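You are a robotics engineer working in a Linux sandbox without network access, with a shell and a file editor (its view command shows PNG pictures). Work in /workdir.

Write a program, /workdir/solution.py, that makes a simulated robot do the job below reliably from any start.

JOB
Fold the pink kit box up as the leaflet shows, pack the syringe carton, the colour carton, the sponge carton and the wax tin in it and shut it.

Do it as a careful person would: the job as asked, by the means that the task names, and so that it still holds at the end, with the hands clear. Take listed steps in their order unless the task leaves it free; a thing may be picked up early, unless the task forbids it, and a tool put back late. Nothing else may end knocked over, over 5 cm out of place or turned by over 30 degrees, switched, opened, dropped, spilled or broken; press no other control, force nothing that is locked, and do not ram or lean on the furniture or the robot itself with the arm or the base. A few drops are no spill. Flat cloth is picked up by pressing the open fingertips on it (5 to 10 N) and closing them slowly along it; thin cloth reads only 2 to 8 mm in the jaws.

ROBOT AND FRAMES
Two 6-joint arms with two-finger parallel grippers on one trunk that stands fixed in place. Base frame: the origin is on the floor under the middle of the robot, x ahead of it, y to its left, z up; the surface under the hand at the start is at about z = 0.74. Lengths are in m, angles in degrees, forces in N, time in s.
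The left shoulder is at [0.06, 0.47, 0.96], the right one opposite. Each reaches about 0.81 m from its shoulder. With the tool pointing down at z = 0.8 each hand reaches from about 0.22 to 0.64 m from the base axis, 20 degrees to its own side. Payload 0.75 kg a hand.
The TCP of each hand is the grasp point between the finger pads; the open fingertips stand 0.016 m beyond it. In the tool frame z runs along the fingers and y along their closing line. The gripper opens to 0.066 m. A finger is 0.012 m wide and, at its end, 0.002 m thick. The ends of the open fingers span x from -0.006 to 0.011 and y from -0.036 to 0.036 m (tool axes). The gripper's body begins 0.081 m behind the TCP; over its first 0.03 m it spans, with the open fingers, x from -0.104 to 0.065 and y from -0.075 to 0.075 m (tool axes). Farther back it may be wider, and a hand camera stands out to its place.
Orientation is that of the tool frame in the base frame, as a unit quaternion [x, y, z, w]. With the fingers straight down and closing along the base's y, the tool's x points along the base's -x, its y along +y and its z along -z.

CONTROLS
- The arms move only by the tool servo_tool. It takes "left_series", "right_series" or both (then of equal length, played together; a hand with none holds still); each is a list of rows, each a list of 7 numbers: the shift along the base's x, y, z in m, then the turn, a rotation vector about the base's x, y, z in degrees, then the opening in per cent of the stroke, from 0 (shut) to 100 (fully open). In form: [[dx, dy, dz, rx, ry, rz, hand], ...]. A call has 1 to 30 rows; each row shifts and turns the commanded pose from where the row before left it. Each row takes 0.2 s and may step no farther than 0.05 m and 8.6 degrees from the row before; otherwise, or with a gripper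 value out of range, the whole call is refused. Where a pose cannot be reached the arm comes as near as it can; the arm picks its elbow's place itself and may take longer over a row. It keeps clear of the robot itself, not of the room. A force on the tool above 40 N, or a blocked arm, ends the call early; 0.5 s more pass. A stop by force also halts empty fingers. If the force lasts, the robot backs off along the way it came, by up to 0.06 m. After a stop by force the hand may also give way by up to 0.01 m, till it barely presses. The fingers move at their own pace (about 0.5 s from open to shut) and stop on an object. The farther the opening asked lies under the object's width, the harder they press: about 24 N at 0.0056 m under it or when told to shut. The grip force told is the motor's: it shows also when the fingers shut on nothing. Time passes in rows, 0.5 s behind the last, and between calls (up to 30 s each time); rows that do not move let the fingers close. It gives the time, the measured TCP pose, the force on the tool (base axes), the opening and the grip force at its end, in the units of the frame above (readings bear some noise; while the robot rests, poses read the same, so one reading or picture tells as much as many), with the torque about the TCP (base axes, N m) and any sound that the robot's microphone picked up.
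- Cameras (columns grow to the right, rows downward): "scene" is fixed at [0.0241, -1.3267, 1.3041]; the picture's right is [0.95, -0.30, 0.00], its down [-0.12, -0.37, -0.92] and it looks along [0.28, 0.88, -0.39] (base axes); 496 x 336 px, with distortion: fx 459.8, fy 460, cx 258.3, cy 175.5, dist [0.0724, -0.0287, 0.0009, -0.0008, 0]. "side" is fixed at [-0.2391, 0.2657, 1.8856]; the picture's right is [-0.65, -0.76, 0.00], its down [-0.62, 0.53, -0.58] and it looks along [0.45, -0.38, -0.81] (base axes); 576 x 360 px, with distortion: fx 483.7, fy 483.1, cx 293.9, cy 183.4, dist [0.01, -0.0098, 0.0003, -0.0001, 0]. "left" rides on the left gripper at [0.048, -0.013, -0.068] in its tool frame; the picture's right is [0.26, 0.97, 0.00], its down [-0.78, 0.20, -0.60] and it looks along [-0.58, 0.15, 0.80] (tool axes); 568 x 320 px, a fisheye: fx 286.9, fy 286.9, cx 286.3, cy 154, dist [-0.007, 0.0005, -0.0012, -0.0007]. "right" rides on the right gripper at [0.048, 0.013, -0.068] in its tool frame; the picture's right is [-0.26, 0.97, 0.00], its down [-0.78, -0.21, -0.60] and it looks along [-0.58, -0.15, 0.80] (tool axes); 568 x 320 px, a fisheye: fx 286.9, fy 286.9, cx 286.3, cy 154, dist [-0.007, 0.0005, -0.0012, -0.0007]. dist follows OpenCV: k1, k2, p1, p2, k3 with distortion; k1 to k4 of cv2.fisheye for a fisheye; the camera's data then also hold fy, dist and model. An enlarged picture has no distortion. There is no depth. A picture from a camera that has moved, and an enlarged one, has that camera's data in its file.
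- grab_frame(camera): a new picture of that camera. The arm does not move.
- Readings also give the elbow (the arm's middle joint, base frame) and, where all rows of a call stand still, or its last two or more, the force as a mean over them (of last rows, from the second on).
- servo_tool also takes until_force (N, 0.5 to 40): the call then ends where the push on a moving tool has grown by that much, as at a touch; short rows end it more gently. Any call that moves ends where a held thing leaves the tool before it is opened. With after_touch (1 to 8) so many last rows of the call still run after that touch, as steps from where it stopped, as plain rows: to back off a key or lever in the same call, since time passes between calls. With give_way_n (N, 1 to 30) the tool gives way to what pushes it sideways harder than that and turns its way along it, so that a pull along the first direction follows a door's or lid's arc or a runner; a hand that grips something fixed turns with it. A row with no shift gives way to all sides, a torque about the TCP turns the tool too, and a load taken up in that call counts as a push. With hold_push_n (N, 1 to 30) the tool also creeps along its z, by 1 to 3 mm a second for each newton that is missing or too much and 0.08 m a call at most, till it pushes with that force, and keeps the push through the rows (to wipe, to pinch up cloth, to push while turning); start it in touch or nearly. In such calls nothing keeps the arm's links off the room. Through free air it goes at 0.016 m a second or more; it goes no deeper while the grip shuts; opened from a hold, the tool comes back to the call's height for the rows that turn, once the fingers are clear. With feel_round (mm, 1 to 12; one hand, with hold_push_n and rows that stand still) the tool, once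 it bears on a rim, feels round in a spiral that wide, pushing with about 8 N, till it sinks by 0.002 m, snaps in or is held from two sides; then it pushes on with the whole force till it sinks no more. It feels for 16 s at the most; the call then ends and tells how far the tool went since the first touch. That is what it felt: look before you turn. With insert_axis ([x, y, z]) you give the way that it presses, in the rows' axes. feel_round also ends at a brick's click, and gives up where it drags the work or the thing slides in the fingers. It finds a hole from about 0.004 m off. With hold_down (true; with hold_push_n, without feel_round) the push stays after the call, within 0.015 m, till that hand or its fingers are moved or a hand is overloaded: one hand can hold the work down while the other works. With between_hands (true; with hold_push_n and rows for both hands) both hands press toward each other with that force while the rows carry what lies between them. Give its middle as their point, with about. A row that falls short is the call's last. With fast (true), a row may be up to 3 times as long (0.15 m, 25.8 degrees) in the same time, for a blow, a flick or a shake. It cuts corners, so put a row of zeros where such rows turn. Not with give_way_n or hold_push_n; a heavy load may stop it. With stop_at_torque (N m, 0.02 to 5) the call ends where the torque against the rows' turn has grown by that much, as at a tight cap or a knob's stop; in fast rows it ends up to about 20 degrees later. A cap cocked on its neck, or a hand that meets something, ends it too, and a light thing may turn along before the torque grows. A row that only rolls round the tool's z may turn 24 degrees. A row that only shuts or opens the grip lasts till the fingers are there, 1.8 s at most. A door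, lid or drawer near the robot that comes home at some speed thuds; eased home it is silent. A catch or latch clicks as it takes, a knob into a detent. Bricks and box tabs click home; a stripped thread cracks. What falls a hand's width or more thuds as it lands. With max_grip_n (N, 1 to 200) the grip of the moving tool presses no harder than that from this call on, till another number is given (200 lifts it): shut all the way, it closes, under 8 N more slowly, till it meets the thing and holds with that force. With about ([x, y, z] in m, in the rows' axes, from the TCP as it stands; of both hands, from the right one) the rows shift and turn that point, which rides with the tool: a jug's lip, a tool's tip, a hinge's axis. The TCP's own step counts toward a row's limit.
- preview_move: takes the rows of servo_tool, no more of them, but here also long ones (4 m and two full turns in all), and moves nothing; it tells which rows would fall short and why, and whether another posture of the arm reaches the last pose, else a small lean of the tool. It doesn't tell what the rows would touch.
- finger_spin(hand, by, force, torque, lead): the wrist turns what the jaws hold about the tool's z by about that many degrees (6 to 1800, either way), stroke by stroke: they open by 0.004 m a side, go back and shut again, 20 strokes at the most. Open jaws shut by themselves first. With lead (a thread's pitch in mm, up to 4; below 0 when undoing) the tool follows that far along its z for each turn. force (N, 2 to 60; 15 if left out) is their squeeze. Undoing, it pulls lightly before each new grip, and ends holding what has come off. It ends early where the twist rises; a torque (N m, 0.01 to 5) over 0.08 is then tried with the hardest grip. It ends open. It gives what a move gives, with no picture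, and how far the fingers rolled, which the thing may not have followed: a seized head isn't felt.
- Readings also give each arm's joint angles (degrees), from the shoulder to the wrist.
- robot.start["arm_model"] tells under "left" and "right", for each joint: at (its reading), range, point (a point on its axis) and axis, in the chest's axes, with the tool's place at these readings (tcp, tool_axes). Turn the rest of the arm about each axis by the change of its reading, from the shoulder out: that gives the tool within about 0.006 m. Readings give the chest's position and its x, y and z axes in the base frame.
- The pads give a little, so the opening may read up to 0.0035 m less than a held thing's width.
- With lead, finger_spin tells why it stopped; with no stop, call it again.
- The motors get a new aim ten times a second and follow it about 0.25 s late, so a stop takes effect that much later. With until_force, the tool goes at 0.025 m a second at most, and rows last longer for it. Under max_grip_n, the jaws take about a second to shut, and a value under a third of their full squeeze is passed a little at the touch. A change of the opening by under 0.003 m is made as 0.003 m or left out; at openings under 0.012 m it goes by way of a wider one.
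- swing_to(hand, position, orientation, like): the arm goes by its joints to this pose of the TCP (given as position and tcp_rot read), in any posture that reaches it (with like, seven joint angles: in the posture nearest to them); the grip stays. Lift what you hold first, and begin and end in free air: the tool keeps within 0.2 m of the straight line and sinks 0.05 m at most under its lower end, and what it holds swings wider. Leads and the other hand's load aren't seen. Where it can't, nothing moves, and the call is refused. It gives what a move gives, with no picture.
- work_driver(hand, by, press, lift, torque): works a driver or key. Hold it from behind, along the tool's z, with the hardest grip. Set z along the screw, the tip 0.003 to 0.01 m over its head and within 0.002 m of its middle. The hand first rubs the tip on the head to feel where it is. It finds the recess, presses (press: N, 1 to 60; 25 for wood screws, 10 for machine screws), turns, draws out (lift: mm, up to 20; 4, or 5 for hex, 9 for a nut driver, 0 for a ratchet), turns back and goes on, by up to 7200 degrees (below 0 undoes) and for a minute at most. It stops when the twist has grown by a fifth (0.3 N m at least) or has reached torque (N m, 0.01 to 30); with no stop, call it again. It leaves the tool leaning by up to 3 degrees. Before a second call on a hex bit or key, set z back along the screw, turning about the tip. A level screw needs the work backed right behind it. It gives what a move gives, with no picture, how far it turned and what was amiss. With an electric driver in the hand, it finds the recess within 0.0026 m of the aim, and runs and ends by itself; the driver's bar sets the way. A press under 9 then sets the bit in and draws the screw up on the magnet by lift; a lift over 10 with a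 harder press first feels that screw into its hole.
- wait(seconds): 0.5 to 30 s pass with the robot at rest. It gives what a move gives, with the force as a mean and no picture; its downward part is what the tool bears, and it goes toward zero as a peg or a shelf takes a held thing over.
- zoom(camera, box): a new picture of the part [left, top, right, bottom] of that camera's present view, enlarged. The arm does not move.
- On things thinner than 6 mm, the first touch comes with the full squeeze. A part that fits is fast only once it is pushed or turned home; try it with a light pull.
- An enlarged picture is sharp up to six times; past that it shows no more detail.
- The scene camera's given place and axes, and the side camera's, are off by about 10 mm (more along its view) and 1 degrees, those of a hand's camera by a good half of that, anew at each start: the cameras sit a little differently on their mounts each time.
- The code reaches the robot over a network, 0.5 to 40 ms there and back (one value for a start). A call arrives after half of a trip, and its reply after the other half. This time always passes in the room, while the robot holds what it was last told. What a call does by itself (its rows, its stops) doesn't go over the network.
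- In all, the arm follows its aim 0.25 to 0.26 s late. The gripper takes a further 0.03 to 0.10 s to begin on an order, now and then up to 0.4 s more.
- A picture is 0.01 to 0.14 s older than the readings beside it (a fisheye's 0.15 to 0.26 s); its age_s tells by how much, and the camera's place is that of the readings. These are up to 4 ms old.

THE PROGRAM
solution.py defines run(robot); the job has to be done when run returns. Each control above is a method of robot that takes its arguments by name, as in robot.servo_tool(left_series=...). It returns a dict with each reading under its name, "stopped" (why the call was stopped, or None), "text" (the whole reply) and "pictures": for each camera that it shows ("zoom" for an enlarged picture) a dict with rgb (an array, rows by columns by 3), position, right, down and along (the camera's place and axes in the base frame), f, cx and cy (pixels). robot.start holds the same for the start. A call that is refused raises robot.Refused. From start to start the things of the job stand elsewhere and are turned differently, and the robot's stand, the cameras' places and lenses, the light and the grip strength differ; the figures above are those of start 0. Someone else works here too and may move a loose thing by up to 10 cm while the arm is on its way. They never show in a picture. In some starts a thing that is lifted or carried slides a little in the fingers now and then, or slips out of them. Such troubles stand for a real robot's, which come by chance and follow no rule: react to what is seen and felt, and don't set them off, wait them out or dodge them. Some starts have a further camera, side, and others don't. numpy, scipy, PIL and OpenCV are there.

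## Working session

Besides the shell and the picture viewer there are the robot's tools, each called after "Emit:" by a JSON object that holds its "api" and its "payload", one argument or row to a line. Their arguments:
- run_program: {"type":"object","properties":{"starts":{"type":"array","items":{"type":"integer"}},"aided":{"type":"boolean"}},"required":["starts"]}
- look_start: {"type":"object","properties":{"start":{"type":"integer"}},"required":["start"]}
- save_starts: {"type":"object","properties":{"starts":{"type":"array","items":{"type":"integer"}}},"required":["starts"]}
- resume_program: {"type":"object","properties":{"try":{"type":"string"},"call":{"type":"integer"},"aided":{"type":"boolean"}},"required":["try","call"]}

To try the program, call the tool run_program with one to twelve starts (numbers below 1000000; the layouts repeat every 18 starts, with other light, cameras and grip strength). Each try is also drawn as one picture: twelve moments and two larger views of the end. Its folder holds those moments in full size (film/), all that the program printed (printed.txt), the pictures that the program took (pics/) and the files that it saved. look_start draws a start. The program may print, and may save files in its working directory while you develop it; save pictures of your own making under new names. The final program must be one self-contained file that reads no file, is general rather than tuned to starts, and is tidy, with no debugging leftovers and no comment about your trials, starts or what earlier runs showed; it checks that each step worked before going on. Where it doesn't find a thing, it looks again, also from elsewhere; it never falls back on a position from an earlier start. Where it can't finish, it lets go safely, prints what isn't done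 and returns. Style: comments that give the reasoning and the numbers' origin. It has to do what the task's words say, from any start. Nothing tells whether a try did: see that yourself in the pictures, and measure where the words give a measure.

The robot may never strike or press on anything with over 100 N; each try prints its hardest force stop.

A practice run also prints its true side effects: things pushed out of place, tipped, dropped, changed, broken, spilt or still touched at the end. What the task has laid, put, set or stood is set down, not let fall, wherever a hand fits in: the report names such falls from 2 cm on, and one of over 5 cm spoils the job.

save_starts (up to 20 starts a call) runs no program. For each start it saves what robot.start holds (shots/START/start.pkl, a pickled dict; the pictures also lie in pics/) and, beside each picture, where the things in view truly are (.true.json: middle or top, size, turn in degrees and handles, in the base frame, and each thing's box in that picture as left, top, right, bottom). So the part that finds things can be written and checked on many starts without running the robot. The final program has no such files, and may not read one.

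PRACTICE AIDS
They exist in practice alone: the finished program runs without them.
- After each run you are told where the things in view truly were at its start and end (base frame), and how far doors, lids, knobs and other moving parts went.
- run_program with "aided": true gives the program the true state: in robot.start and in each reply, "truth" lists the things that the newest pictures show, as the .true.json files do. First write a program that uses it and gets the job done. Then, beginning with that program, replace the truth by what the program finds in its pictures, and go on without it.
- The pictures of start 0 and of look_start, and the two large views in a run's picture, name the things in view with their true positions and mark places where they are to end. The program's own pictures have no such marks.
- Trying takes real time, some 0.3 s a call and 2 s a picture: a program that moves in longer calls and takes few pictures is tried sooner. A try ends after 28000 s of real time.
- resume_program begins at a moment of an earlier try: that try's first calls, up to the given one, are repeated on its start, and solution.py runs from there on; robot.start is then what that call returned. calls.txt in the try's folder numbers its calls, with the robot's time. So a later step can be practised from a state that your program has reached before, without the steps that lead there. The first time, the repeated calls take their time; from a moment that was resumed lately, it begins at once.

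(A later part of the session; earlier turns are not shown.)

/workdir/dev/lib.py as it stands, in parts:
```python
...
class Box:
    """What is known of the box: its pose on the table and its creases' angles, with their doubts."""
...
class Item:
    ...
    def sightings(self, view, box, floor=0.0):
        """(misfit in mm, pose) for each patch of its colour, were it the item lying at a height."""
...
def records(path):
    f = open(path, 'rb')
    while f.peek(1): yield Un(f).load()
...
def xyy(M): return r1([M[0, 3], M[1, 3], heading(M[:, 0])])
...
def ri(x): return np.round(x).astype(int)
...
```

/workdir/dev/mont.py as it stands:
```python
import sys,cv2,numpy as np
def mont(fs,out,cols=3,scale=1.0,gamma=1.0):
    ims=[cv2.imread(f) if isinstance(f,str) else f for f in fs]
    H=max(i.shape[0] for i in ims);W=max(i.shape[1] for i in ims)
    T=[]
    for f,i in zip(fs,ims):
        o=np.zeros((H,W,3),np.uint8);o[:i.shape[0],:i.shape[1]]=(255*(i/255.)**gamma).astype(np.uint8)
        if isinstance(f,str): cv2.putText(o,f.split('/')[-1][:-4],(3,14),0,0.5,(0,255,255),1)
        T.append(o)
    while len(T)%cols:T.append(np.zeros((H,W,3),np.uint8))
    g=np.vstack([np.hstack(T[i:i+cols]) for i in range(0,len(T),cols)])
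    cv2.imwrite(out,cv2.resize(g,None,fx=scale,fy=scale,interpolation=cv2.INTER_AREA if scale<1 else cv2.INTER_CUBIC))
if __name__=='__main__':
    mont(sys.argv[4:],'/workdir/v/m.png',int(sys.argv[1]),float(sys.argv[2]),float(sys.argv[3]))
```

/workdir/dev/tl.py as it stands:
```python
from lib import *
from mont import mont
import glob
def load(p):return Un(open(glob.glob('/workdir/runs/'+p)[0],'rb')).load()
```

View /workdir/runs/072_start4/film.png

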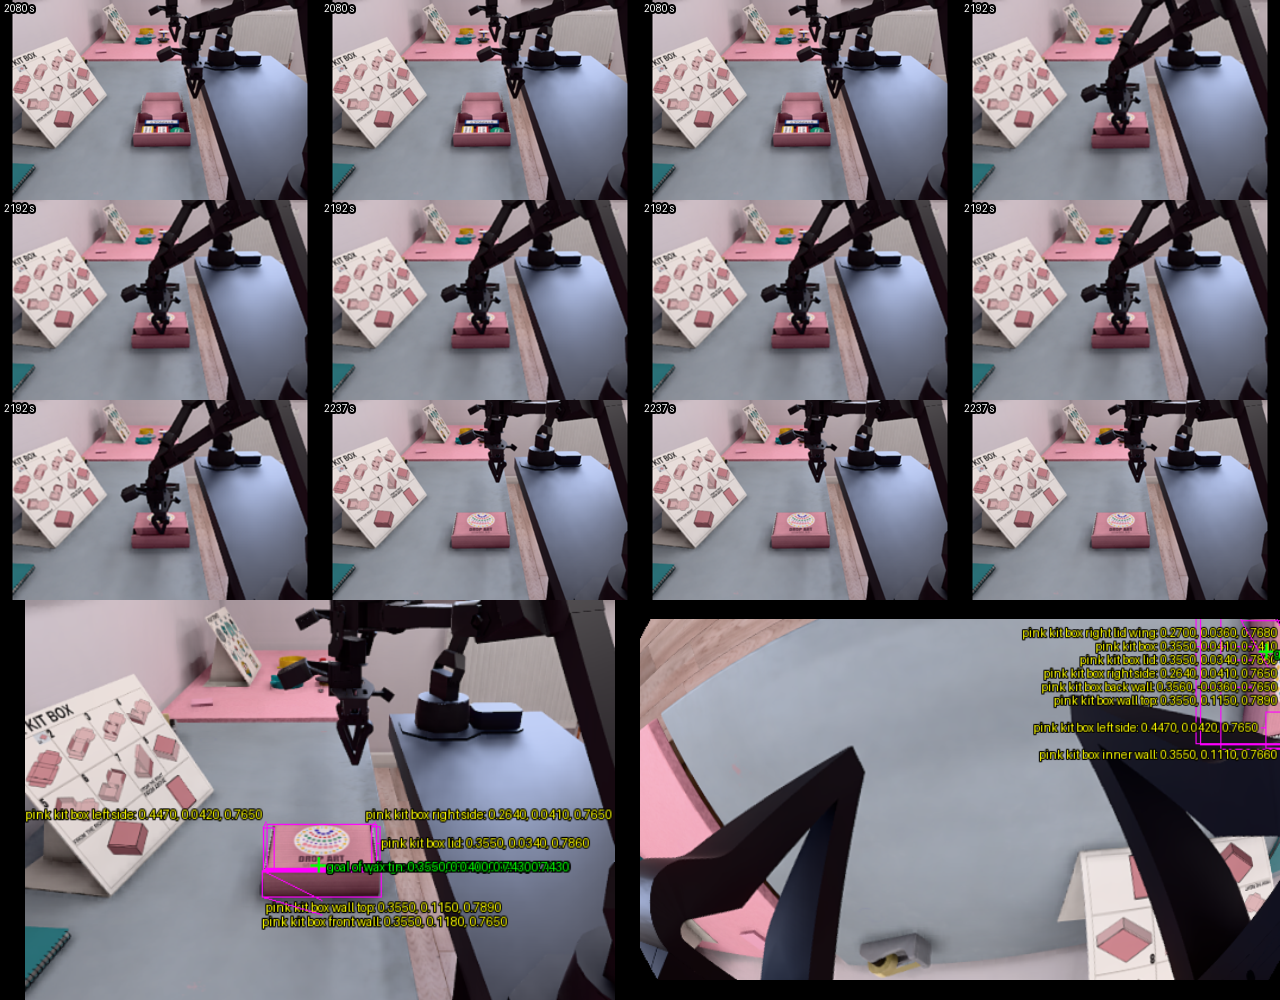

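```bash
cd /workdir
cat src/c_vision.py; sed -n 60,147p src/b_blank.py
```

```text
# ---------------------------------------------------------------------------------------- pictures

class View:
    """A picture of a hand's fisheye camera, with the arm's readings at that moment."""

    def __init__(self, picture, arm):
        self.arm, self.q, self.width = arm, arm.q, arm.width
        self.rgb = picture['rgb']
        self.f = np.array([picture['f'], picture.get('fy', picture['f'])])
        self.centre = np.array([picture['cx'], picture['cy']])
        self.lens = np.r_[picture['dist'][3::-1], 1]
        self.size = np.array(self.rgb.shape[1::-1])
        self.smooth = cv2.GaussianBlur(self.rgb.astype(np.float32), (0, 0), 0.8)
        # Red minus green is high on the card, lit or shaded, and about 0 on all else near it.
        self.pink = self.smooth[..., 0] - self.smooth[..., 1]

    @property
    def pose(self):
        """The camera in the world, by the arm's present calibration."""
        return forward(self.arm.side, self.q + self.arm.offset) @ self.arm.mount

    def project(self, P):
        """Pixels of points given in the camera's frame."""
        r = norm(P[..., :2], axis=-1) + 1e-9
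        angle = np.minimum(np.arctan2(r, P[..., 2]), 1.5)
        return P[..., :2] * (angle * np.polyval(self.lens, angle ** 2) / r)[..., None] * self.f + self.centre

    def rays(self, pixels):
        """Directions of pixels in the world."""
        p = (pixels - self.centre) / self.f
        angle = r = norm(p, axis=-1, keepdims=True) + 1e-9
        for _ in range(5):
            angle = r / np.polyval(self.lens, angle ** 2)
        return np.concatenate([p / r * np.sin(angle), np.cos(angle)], -1) @ self.pose[:3, :3].T

    @cached_property
    def blind(self):
        """The hand's own fingers, by their shape, and whatever else is black and broad."""
        mask = cv2.morphologyEx(np.uint8(self.smooth.max(2) < 50), cv2.MORPH_OPEN, np.ones((7, 7)))
        to_camera = inv(self.arm.mount)
        for s in (-1, 1):
            # Sections of a finger: height above its end, and its extent along the tool's x.
            sections = np.array([[(x, s * (self.width / 2 + y), 16 - h)
                                  for x in xs for y in (0, 2.1 + 0.44 * min(h, 58))]
                                 for h, *xs in ((0, 8.5, -1.35), (40, 17, -16), (52, 28, -20),
                                                (62, 30, -24), (80, 24, -26))])
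            for a, b in zip(sections, sections[1:]):
                for k in (0, 0.25, 0.5, 0.75):
                    piece = self.project(apply(to_camera, np.r_[a + (b - a) * k, a + (b - a) * (k + 0.25)]))
                    cv2.fillConvexPoly(mask, cv2.convexHull(piece.astype(np.int32)), 1)
        mask = cv2.dilate(mask, np.ones((9, 9)))
        mask[:3] = mask[-3:] = mask[:, :3] = mask[:, -3:] = 1
        return mask > 0

    def hidden(self, pixels):
        i = np.clip(np.round(pixels), 0, self.size - 1).astype(int)
        return self.blind[i[..., 1], i[..., 0]]

    def colours_at(self, P):
        """The colours at points of the world (an array of rows), and where they are not seen."""
        pixels = self.project(apply(inv(self.pose), P)).astype(np.float32)
        return cv2.remap(self.smooth, pixels, None, cv2.INTER_LINEAR), self.hidden(pixels)

    def edge_normals(self, C, P, along, across):
        """Pixels and normals of model edges, and how many pixels a shift of 1 mm moves them."""
        pixels = self.project(apply(C, P))
        J = np.stack([self.project(apply(C, P + 0.1 * e)) - pixels for e in (X, Y, Z)], -1) * 10
        normals = np.einsum('nij,nj->ni', J, along)[:, ::-1] * (1, -1)
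        normals /= norm(normals, axis=1, keepdims=True) + 1e-9
        gain = np.einsum('ni,nij->nj', normals, J)
        sense = np.sign((gain * across).sum(1))[:, None]
        return pixels, normals * sense, gain * sense


def find_steps(channel, pixels, normals, reach):
    """Offset (px) and height of the best downward step of a channel along each normal."""
    span = np.ceil(np.max(reach, initial=1)) + 1.5
    k = np.arange(-span, span + 0.1, 0.5)
    at = pixels[:, None] + normals[:, None] * k[:, None]
    profile = map_coordinates(channel, [at[..., 1], at[..., 0]], order=1, mode='nearest')
    fall, k = profile[:, :-4] - profile[:, 4:], k[2:-2]
    near = k / np.reshape(reach, (-1, 1))
    j = (fall * np.exp(-0.5 * near ** 2) * (abs(near) <= 1))[:, 1:-1].argmax(1) + 1
    a, b, c = (fall[np.arange(len(j)), j + d] for d in (-1, 0, 1))
    return k[j] + 0.25 * np.clip((a - c) / np.minimum(a - 2 * b + c, -1e-6), -2, 2), b


def robust_step(A, offsets, weights, x, sigma, scale):
    """Gauss-Newton step of x (prior 0 +- sigma) that explains the offsets, outliers apart."""
    step = np.zeros(len(x))
    for widen in (4, 2, 1, 1):
        w = weights / (1 + ((offsets - A @ step) / (scale * widen)) ** 2)
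        information = A.T @ (A * w[:, None])
        step = np.linalg.solve(information + np.diag(sigma ** -2.0), A.T @ (w * offsets) - x / sigma ** 2)
    return step, information


def remount(mount, x):
    """The camera's pose on the hand if the hand seems moved by x (shifts, turns about the lens)."""
    lens = frame(p=mount[:3, 3])
    return lens @ inv(twist(x)) @ inv(lens) @ mount


def fit_mount(views):
    """The camera's true place on the hand, from the outline of the open fingers in its pictures.

    Returns the pose in the tool frame and the information matrix of that fit.
    """
    view, model = views[0], []
    dark = -np.mean([v.smooth.mean(2) for v in views], 0)
    for s in (-1, 1):
        # A finger's end, and the two long edges that bound it as the camera sees it.
        a, b = np.array([(8.5, s * view.width / 2, 16), (-1.35, s * view.width / 2, 16)])
        for start, way, length, out in ((a + (0, s * 2.1, 0), (0.2, s * 0.44, -1), 25, (0, s, 0.3)),
                                        (a - 0.7 * X, -X, 8, Z), (b, (-0.36, s * 0.1, -1), 35, -X)):
            model += [(start + np.multiply(way, k), way, out) for k in np.linspace(1, length, 12)]
    P, along, across = np.swapaxes(np.array(model, float), 0, 1)
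    x, sigma = np.zeros(6), np.array([5, 5, 5, 1.0, 1, 1])
    lever = P - view.arm.mount[:3, 3]
    for reach in (30, 20, 14, 10, 5, 3, 3):
        mount = remount(view.arm.mount, x)
        pixels, normals, gain = view.edge_normals(inv(mount), P, along, across)
        offsets, height = find_steps(dark, pixels, normals, reach)
        A = np.c_[gain, np.radians(np.cross(lever, gain))]
        step, information = robust_step(A, offsets, (height > 15) * 4.0, x, sigma, reach / 8)
        x += step
    if (abs(offsets) < 1).sum() < 0.6 * len(P):
        raise Trouble('the %s hand does not make out its fingers' % view.arm.side)
    return mount, information + np.diag(sigma ** -2.0)


# ------------------------------------------------------------------------------- following the box

LEAST_STEP = 8  # of red minus green over 2 px; the card's edges give 15 to 35, the grain 2 or 3


class Fit:
    """The folded model fitted to the pink edges in one picture.

    `sigma` tells how far the box's pose (shifts, turns) and each crease may be from the guess.
    Panels that `skip` marks are left out.
    """

    def __init__(self, view, pose, angles, sigma, skip=None):
        x, to_camera = np.zeros(len(sigma)), inv(view.pose)
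        for widest in (24, 16, 10, 6, 4, 3, 3):
            C = to_camera @ pose @ twist(x[:6])
            F = panel_frames(angles + x[6:])
            panel, P, along, across = pink_edges(angles + x[6:], inv(C)[:3, 3])
            pixels, normals, gain = view.edge_normals(C, P, along, across)
            use = ~view.hidden(pixels) & (True if skip is None else ~skip[panel])
            panel, P, pixels, normals, gain = (a[use] for a in (panel, P, pixels, normals, gain))
            swing = np.cross(np.einsum('nij,nj->ni', F[:, :3, :3], AXIS), P[:, None] - apply(F, PIVOT))
            A = np.c_[gain, np.radians(np.cross(P, gain)),
                      np.radians((swing * gain[:, None]).sum(2)) * CARRIES[:, panel].T]
            reach = np.minimum(2.5 + 2.5 * norm(A * sigma, axis=1), widest)
            offsets, height = find_steps(view.pink, pixels, normals, reach)
            seen = (height > LEAST_STEP) & ~view.hidden(pixels + normals * offsets[:, None])
            # The model is good to about 0.5 mm, so near edges count for no more than far ones.
            noise = np.hypot(0.7, 0.5 * norm(gain, axis=1))
            step, self.information = robust_step(A, offsets, seen / noise ** 2, x, sigma, noise * reach / 5)
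            x += step
        self.pose, self.angles = pose @ twist(x[:6]), angles + x[6:]
        self.sigma = np.sqrt(np.diag(inv(self.information + np.diag(sigma ** -2.0))))
        self.expected = np.bincount(panel, minlength=len(NAMES))
        self.found = np.bincount(panel, seen & (abs(offsets - A @ step) < 1.3 * noise), len(NAMES))
        self.share = self.found.sum() / (self.expected.sum() + 20)


def scan_crease(view, pose, angles, i, choices, skip):
    """How well each of the angles in `choices` for crease i accounts for the edges in the picture."""
    C, angles, scores = inv(view.pose) @ pose, angles.copy(), []
    for angles[i] in choices:
        panel, P, along, across = pink_edges(angles, inv(C)[:3, 3])
        pixels, normals, gain = view.edge_normals(C, P, along, across)
        use = ~view.hidden(pixels) & ~skip[panel]
        _, height = find_steps(view.pink, pixels[use], normals[use], 1 + norm(gain[use], axis=1))
        scores.append((np.clip(height / LEAST_STEP - 0.5, 0, 1) - 0.4).sum())
    return np.array(scores)


def pinkness(colours):
    """1 for the card, -1 for the grey table, the wooden floor and white paper."""
    return np.clip(((colours[..., 0] - colours[..., 1]) / (colours.sum(-1) + 30) - 0.07) / 0.02, -1, 1)


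def search_box(views, angles, guess, shifts, turns):
    """The pose near a guess at which the box's silhouette best covers the pink on the table."""
    cell, half = 4, 100
    reach = half + shifts // cell
    k = np.arange(-reach, reach + 1) * cell
    floor = apply(guess, grid(k, k, [0])[:, :, 0])
    turns = np.arange(-turns, turns + 1, 3)
    score = np.zeros((len(turns),) + (2 * (reach - half) + 1,) * 2)
    for view in views:
        colours, hidden = view.colours_at(floor)
        evidence = np.float32(pinkness(colours) * ~hidden)
        eye = apply(inv(guess), view.pose[:3, 3])
        for layer, turn in zip(score, turns):
            shape = np.zeros((2 * half + 1,) * 2, np.float32)
            for M, corners in zip(frame(rot(Z, turn)) @ panel_frames(angles), CORNERS):
                P = apply(M, corners)
                P = eye + (P - eye) * (eye[2] / np.maximum(eye[2] - P[:, 2:], 20))
                cv2.fillPoly(shape, [np.round(P[:, 1::-1] / cell + half).astype(np.int32)], 1)
            # Only a band along the silhouette counts: a wide pink surface then scores nothing.
            band = np.ones((13, 13))
            layer += cv2.matchTemplate(evidence, 2 * shape - cv2.dilate(shape, band) - cv2.erode(shape, band),
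                                       cv2.TM_CCORR)
    t, i, j = np.unravel_index(score.argmax(), score.shape)
    return guess @ planar(k[half + i], k[half + j], turns[t])


class Box:
    """What is known of the box: its pose on the table and its creases' angles, with their doubts."""

    def __init__(self):
        self.pose = None
        self.angles = np.zeros(len(NAMES))
        self.doubt = np.full(len(NAMES), 0.3)

    def __getitem__(self, name):
        return self.angles[INDEX[name]]

    def expect(self, name, angle, doubt):
        """Notes the angle that a move should have left at a crease."""
        self.angles[INDEX[name]], self.doubt[INDEX[name]] = angle, doubt

    def points(self, name, P):
        """Where points of the flat blank's panel are now, in the box frame."""
        return apply(panel_frames(self.angles)[INDEX[name]], P)

    @property
    def corners(self):
        """All corners of all panels as they stand, in the box frame."""
        return np.concatenate([apply(M, P) for M, P in zip(panel_frames(self.angles), CORNERS)])

    @property
    def top(self):
        return self.corners[:, 2].max() + CARD

    def update(self, view):
        """Corrects the pose and the angles by a picture. Tells whether the box was made out."""
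        angles, doubt = self.angles.copy(), np.hypot(self.doubt, 0.3)
        loose = doubt > 4
        skip = CARRIES[loose].any(0)
        # The box may have slid; the height and tilts only take up the camera's small errors.
        sigma = np.r_[8, 8, 0.7, 0.25, 0.25, 2.5, np.clip(doubt, 0.3 + 0.02 * abs(angles), 4)]
        fit = Fit(view, self.pose, angles, sigma, skip)
        if fit.share < 0.7:
            again = Fit(view, search_box([view], angles, self.pose, 120, 30), angles, sigma, skip)
            if again.share > fit.share + 0.1:
                fit = again
        searched, vague = np.zeros(len(NAMES), bool), np.zeros(len(NAMES))
        for _ in range(2):
            # A panel whose edges are not where they should be is looked for as well.
            lost = (CARRIES @ fit.expected > 9) & (CARRIES @ (fit.found - 0.25 * fit.expected) < 0) & ~searched
            doubt[lost], sigma[6:][lost] = 16, 4
            angles, unknown = fit.angles.copy(), (loose | lost) & ~searched
            if not unknown.any():
                break
            for i in np.flatnonzero(unknown):
                unknown[i], searched[i] = False, True
                turns = np.arange(-3 * doubt[i], 3 * doubt[i] + 1, 2)
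                scores = scan_crease(view, fit.pose, angles, i, self.angles[i] + turns, CARRIES[unknown].any(0))
                scores -= (turns / doubt[i]) ** 2
                angles[i] = self.angles[i] + turns[scores.argmax()]
                # Seen square on, a panel looks the same over a wide range; a clear peak is 12 wide.
                if not (CARRIES[i] & unknown).any():
                    vague[i] = max(0, np.ptp(turns[scores > scores.max() - 10]) - 12) / 2
            fit = Fit(view, fit.pose, angles, np.r_[2, 2, sigma[2:5], 0.7, sigma[6:]])
        self.fit = fit
        if fit.share < 0.55:
            return False
        self.pose = planar(*fit.pose[:2, 3], heading(fit.pose[:, 0]))
        # The points of an edge share their errors, so a fit is three times less sure than it seems.
        noise = vague + 3 * fit.sigma[6:] / np.sqrt(np.maximum(1 - (fit.sigma / sigma)[6:] ** 2, 1e-6))
        surplus = fit.found - 0.5 * fit.expected
        agrees = (CARRIES @ surplus > 0) | (surplus > 5)
        gain = agrees * doubt ** 2 / (doubt ** 2 + noise ** 2)
        self.angles += gain * (fit.angles - self.angles)
        missing = searched & ~agrees & (CARRIES @ fit.expected > 9)
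        self.doubt = np.where(missing, np.minimum(1.4 * doubt, 30), doubt * np.sqrt(1 - gain))
        return True

FLAT = _flat_map()


def panel_at(P):
    i = np.clip(np.round((P[..., :2] + (160, 330)) * 4), 0, np.array(FLAT.shape) - 1).astype(int)
    return FLAT[i[..., 0], i[..., 1]]


def _rim_samples():
    """Points every 3 mm round each panel: panel, place, outward normal, and the panel beyond."""
    rows = []
    for i, corners in enumerate(CORNERS):
        after = np.roll(corners, -1, 0)
        sense = np.sign(np.cross(corners, after)[:, 2].sum())
        for a, b in zip(corners, after):
            count = int(norm(b - a) / 3)
            out = sense * np.cross(b - a, Z) / norm(b - a)
            rows += [(i, *(a + (b - a) * (k + 0.5) / count), *out) for k in range(count)]
    rows = np.array(rows)
    return rows[:, 0].astype(int), rows[:, 1:4], rows[:, 4:], panel_at(rows[:, 1:4] + 0.7 * rows[:, 4:])


RIM_PANEL, RIM_POINT, RIM_OUT, RIM_BEYOND = _rim_samples()
RIM_FOLD = (RIM_BEYOND == PARENT[RIM_PANEL]) & (RIM_PANEL > 0)
RIM_CUT = ~RIM_FOLD & ((RIM_BEYOND <= 0) | (PARENT[RIM_BEYOND] != RIM_PANEL))


def panel_frames(angles):
    """For each panel, the motion that takes it from the flat blank to its folded place."""
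    R = Rotation.from_rotvec(AXIS * np.asarray(angles)[:, None], degrees=True).as_matrix()
    F = frame(R, PIVOT - np.einsum('nij,nj->ni', R, PIVOT))
    for i in range(1, len(NAMES)):
        F[i] = F[PARENT[i]] @ F[i]
    return F


def first_hit(F, eye, P):
    """Where the rays from the eye through P first meet a face of card: 1 at P, inf for never."""
    G = inv(F)
    e, d = apply(G, eye)[:, None], (P - eye) @ np.swapaxes(G[:, :3, :3], 1, 2)
    nearest = np.full(len(P), np.inf)
    for face in (0, CARD):
        t = (face - e[..., 2]) / np.where(d[..., 2] == 0, 1e-9, d[..., 2])
        met = (t > 0) & (panel_at(e + d * t[..., None]) == np.arange(len(F))[:, None])
        nearest = np.minimum(nearest, np.where(met, t, np.inf).min(0))
    return nearest


def pink_edges(angles, eye):
    """The places where, seen from the eye, pink should border on something that is not pink.

    These are the outline against the table and both borders of the cut edges, which are black and
    white. Returns the panel, place, direction along the edge and direction from pink to not pink.
    """
    F = panel_frames(angles)
    R = F[RIM_PANEL, :3, :3]
    P, out, up = apply(F[RIM_PANEL], RIM_POINT), np.einsum('nij,nj->ni', R, RIM_OUT), R[:, :, 2]
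    along = np.cross(up, out)
    distance = norm(eye - P, axis=1, keepdims=True)
    sight = (eye - P) / distance
    tilt = (sight * up).sum(1)
    face = up * np.sign(tilt)[:, None]
    across = np.cross(along, sight)
    across /= norm(across, axis=1, keepdims=True)
    across *= np.sign((across * out).sum(1))[:, None]
    pixel = distance / 290
    cut_shows = CARD * (sight * out).sum(1) > 1.3 * pixel[:, 0]
    # A crease is part of the outline where both its panels lie to one side of the line of sight.
    parent_way = np.einsum('nij,nj->ni', F[PARENT[RIM_PANEL], :3, :3], RIM_OUT)
    silhouette = RIM_FOLD & ((across * parent_way).sum(1) < -0.05) & (abs(tilt) > 0.05)
    found = []
    for use, place, sense, backed in (
            (RIM_CUT & (abs(tilt) > 0.12) & ~cut_shows, P + face * CARD / 2, 1, False),
            (RIM_CUT & (abs(tilt) > 0.12) & cut_shows, P + face * CARD / 2, 1, None),
            (RIM_CUT & (abs(tilt) <= 0.12) & cut_shows, P + face * CARD / 2, 1, 'face'),
            (RIM_CUT & cut_shows, P - face * CARD / 2, -1, True),
            (silhouette, P + across * CARD / 2, 1, False)):
        i = np.flatnonzero(use)
        keep = first_hit(F, eye, place[i]) > 1 - 4 / distance[i, 0]
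        if backed is not None:
            beside = across[i] * pixel[i] * (-2.5 if backed == 'face' else 2.5)
            keep &= np.isfinite(first_hit(F, eye, place[i] + beside)) == bool(backed)
        i = i[keep]
        found.append((RIM_PANEL[i], place[i], along[i], sense * across[i]))
    return tuple(np.concatenate(part) for part in zip(*found))
```

```bash
cd /workdir/dev; cat > /tmp/t.py <<'E'
from tl import *
job=load('069_start4/s8.pkl')[0]
ims=[]
for r in records('/workdir/runs/069_start4/data.pkl'):
    if r[0]=='sight' and 755<=r[1]<=862:
        _,n,view,name,pose,angles,T=r
        it=[i for i in job.items if i.name==name][0]
        b=Box();b.pose,b.angles=pose,angles
        t=T.get(name)
        s=it.sightings(view,b)
        print(n,name[:3],ri(view.pose[:3,3]),[(round(m,1),ri(xyy(M)).tolist()) for m,M in s], t and (t['centre'],t['yaw']))
        if 755<n<790: cv2.imwrite('/tmp/s%d.png'%n,view.rgb[...,::-1]);ims.append('/tmp/s%d.png'%n)
print(ims)
E
PYTHONPATH=.:$PYTHONPATH python3 /tmp/t.py
```

```text
757 syr [241 -34 251] [(np.float64(2.8), [352, -19, -1])] ([0.353, -0.015, 0.752], 0.0)
759 syr [344  84 250] [(np.float64(6.5), [364, -20, -2])] ([0.353, -0.015, 0.752], 0.0)
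759 syr [344  84 250] [(np.float64(6.5), [364, -20, -2])] ([0.353, -0.015, 0.752], 0.0)
761 syr [260 -34 246] [(np.float64(2.9), [351, -20, 0])] ([0.353, -0.015, 0.752], 0.0)
763 syr [357  84 249] [(np.float64(8.6), [370, -21, -2])] ([0.353, -0.015, 0.752], 0.0)
763 syr [357  84 249] [(np.float64(8.6), [370, -21, -2])] ([0.353, -0.015, 0.752], 0.0)
784 syr [250 -31 236] [(np.float64(1.1), [352, -19, -1])] ([0.353, -0.015, 0.752], 0.0)
788 col [218 261 256] [(np.float64(0.9), [323, 271, 86])] ([0.324, 0.275, 0.749], -94.0)
790 col [327 217 145] [(np.float64(2.6), [324, 270, 86]), (np.float64(19.6), [353, 434, 1])] ([0.324, 0.275, 0.749], -94.0)
812 col [243  35 248] [(np.float64(1.5), [349, 50, 91])] ([0.351, 0.053, 0.752], 90.0)
816 spo [459 240 249] [(np.float64(0.6), [561, 250, 60])] ([0.561, 0.255, 0.749], -120.0)
818 spo [507 269 145] [(np.float64(0.5), [560, 250, 60])] ([0.561, 0.255, 0.749], -120.0)
836 spo [291  25 250] [(np.float64(1.2), [403, 39, 91])] ([0.403, 0.043, 0.752], -90.0)
840 wax [502 206 245] [(np.float64(0.4), [577, 135, 59])] ([0.578, 0.14, 0.749], 51.0)
842 wax [509 159 132] [(np.float64(0.4), [577, 135, 62])] ([0.578, 0.14, 0.749], 51.0)
861 wax [193  33 250] [(np.float64(1.4), [301, 45, 152])] ([0.3, 0.049, 0.752], 82.0)
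['/tmp/s757.png', '/tmp/s759.png', '/tmp/s759.png', '/tmp/s761.png', '/tmp/s763.png', '/tmp/s763.png', '/tmp/s784.png', '/tmp/s788.png']
```

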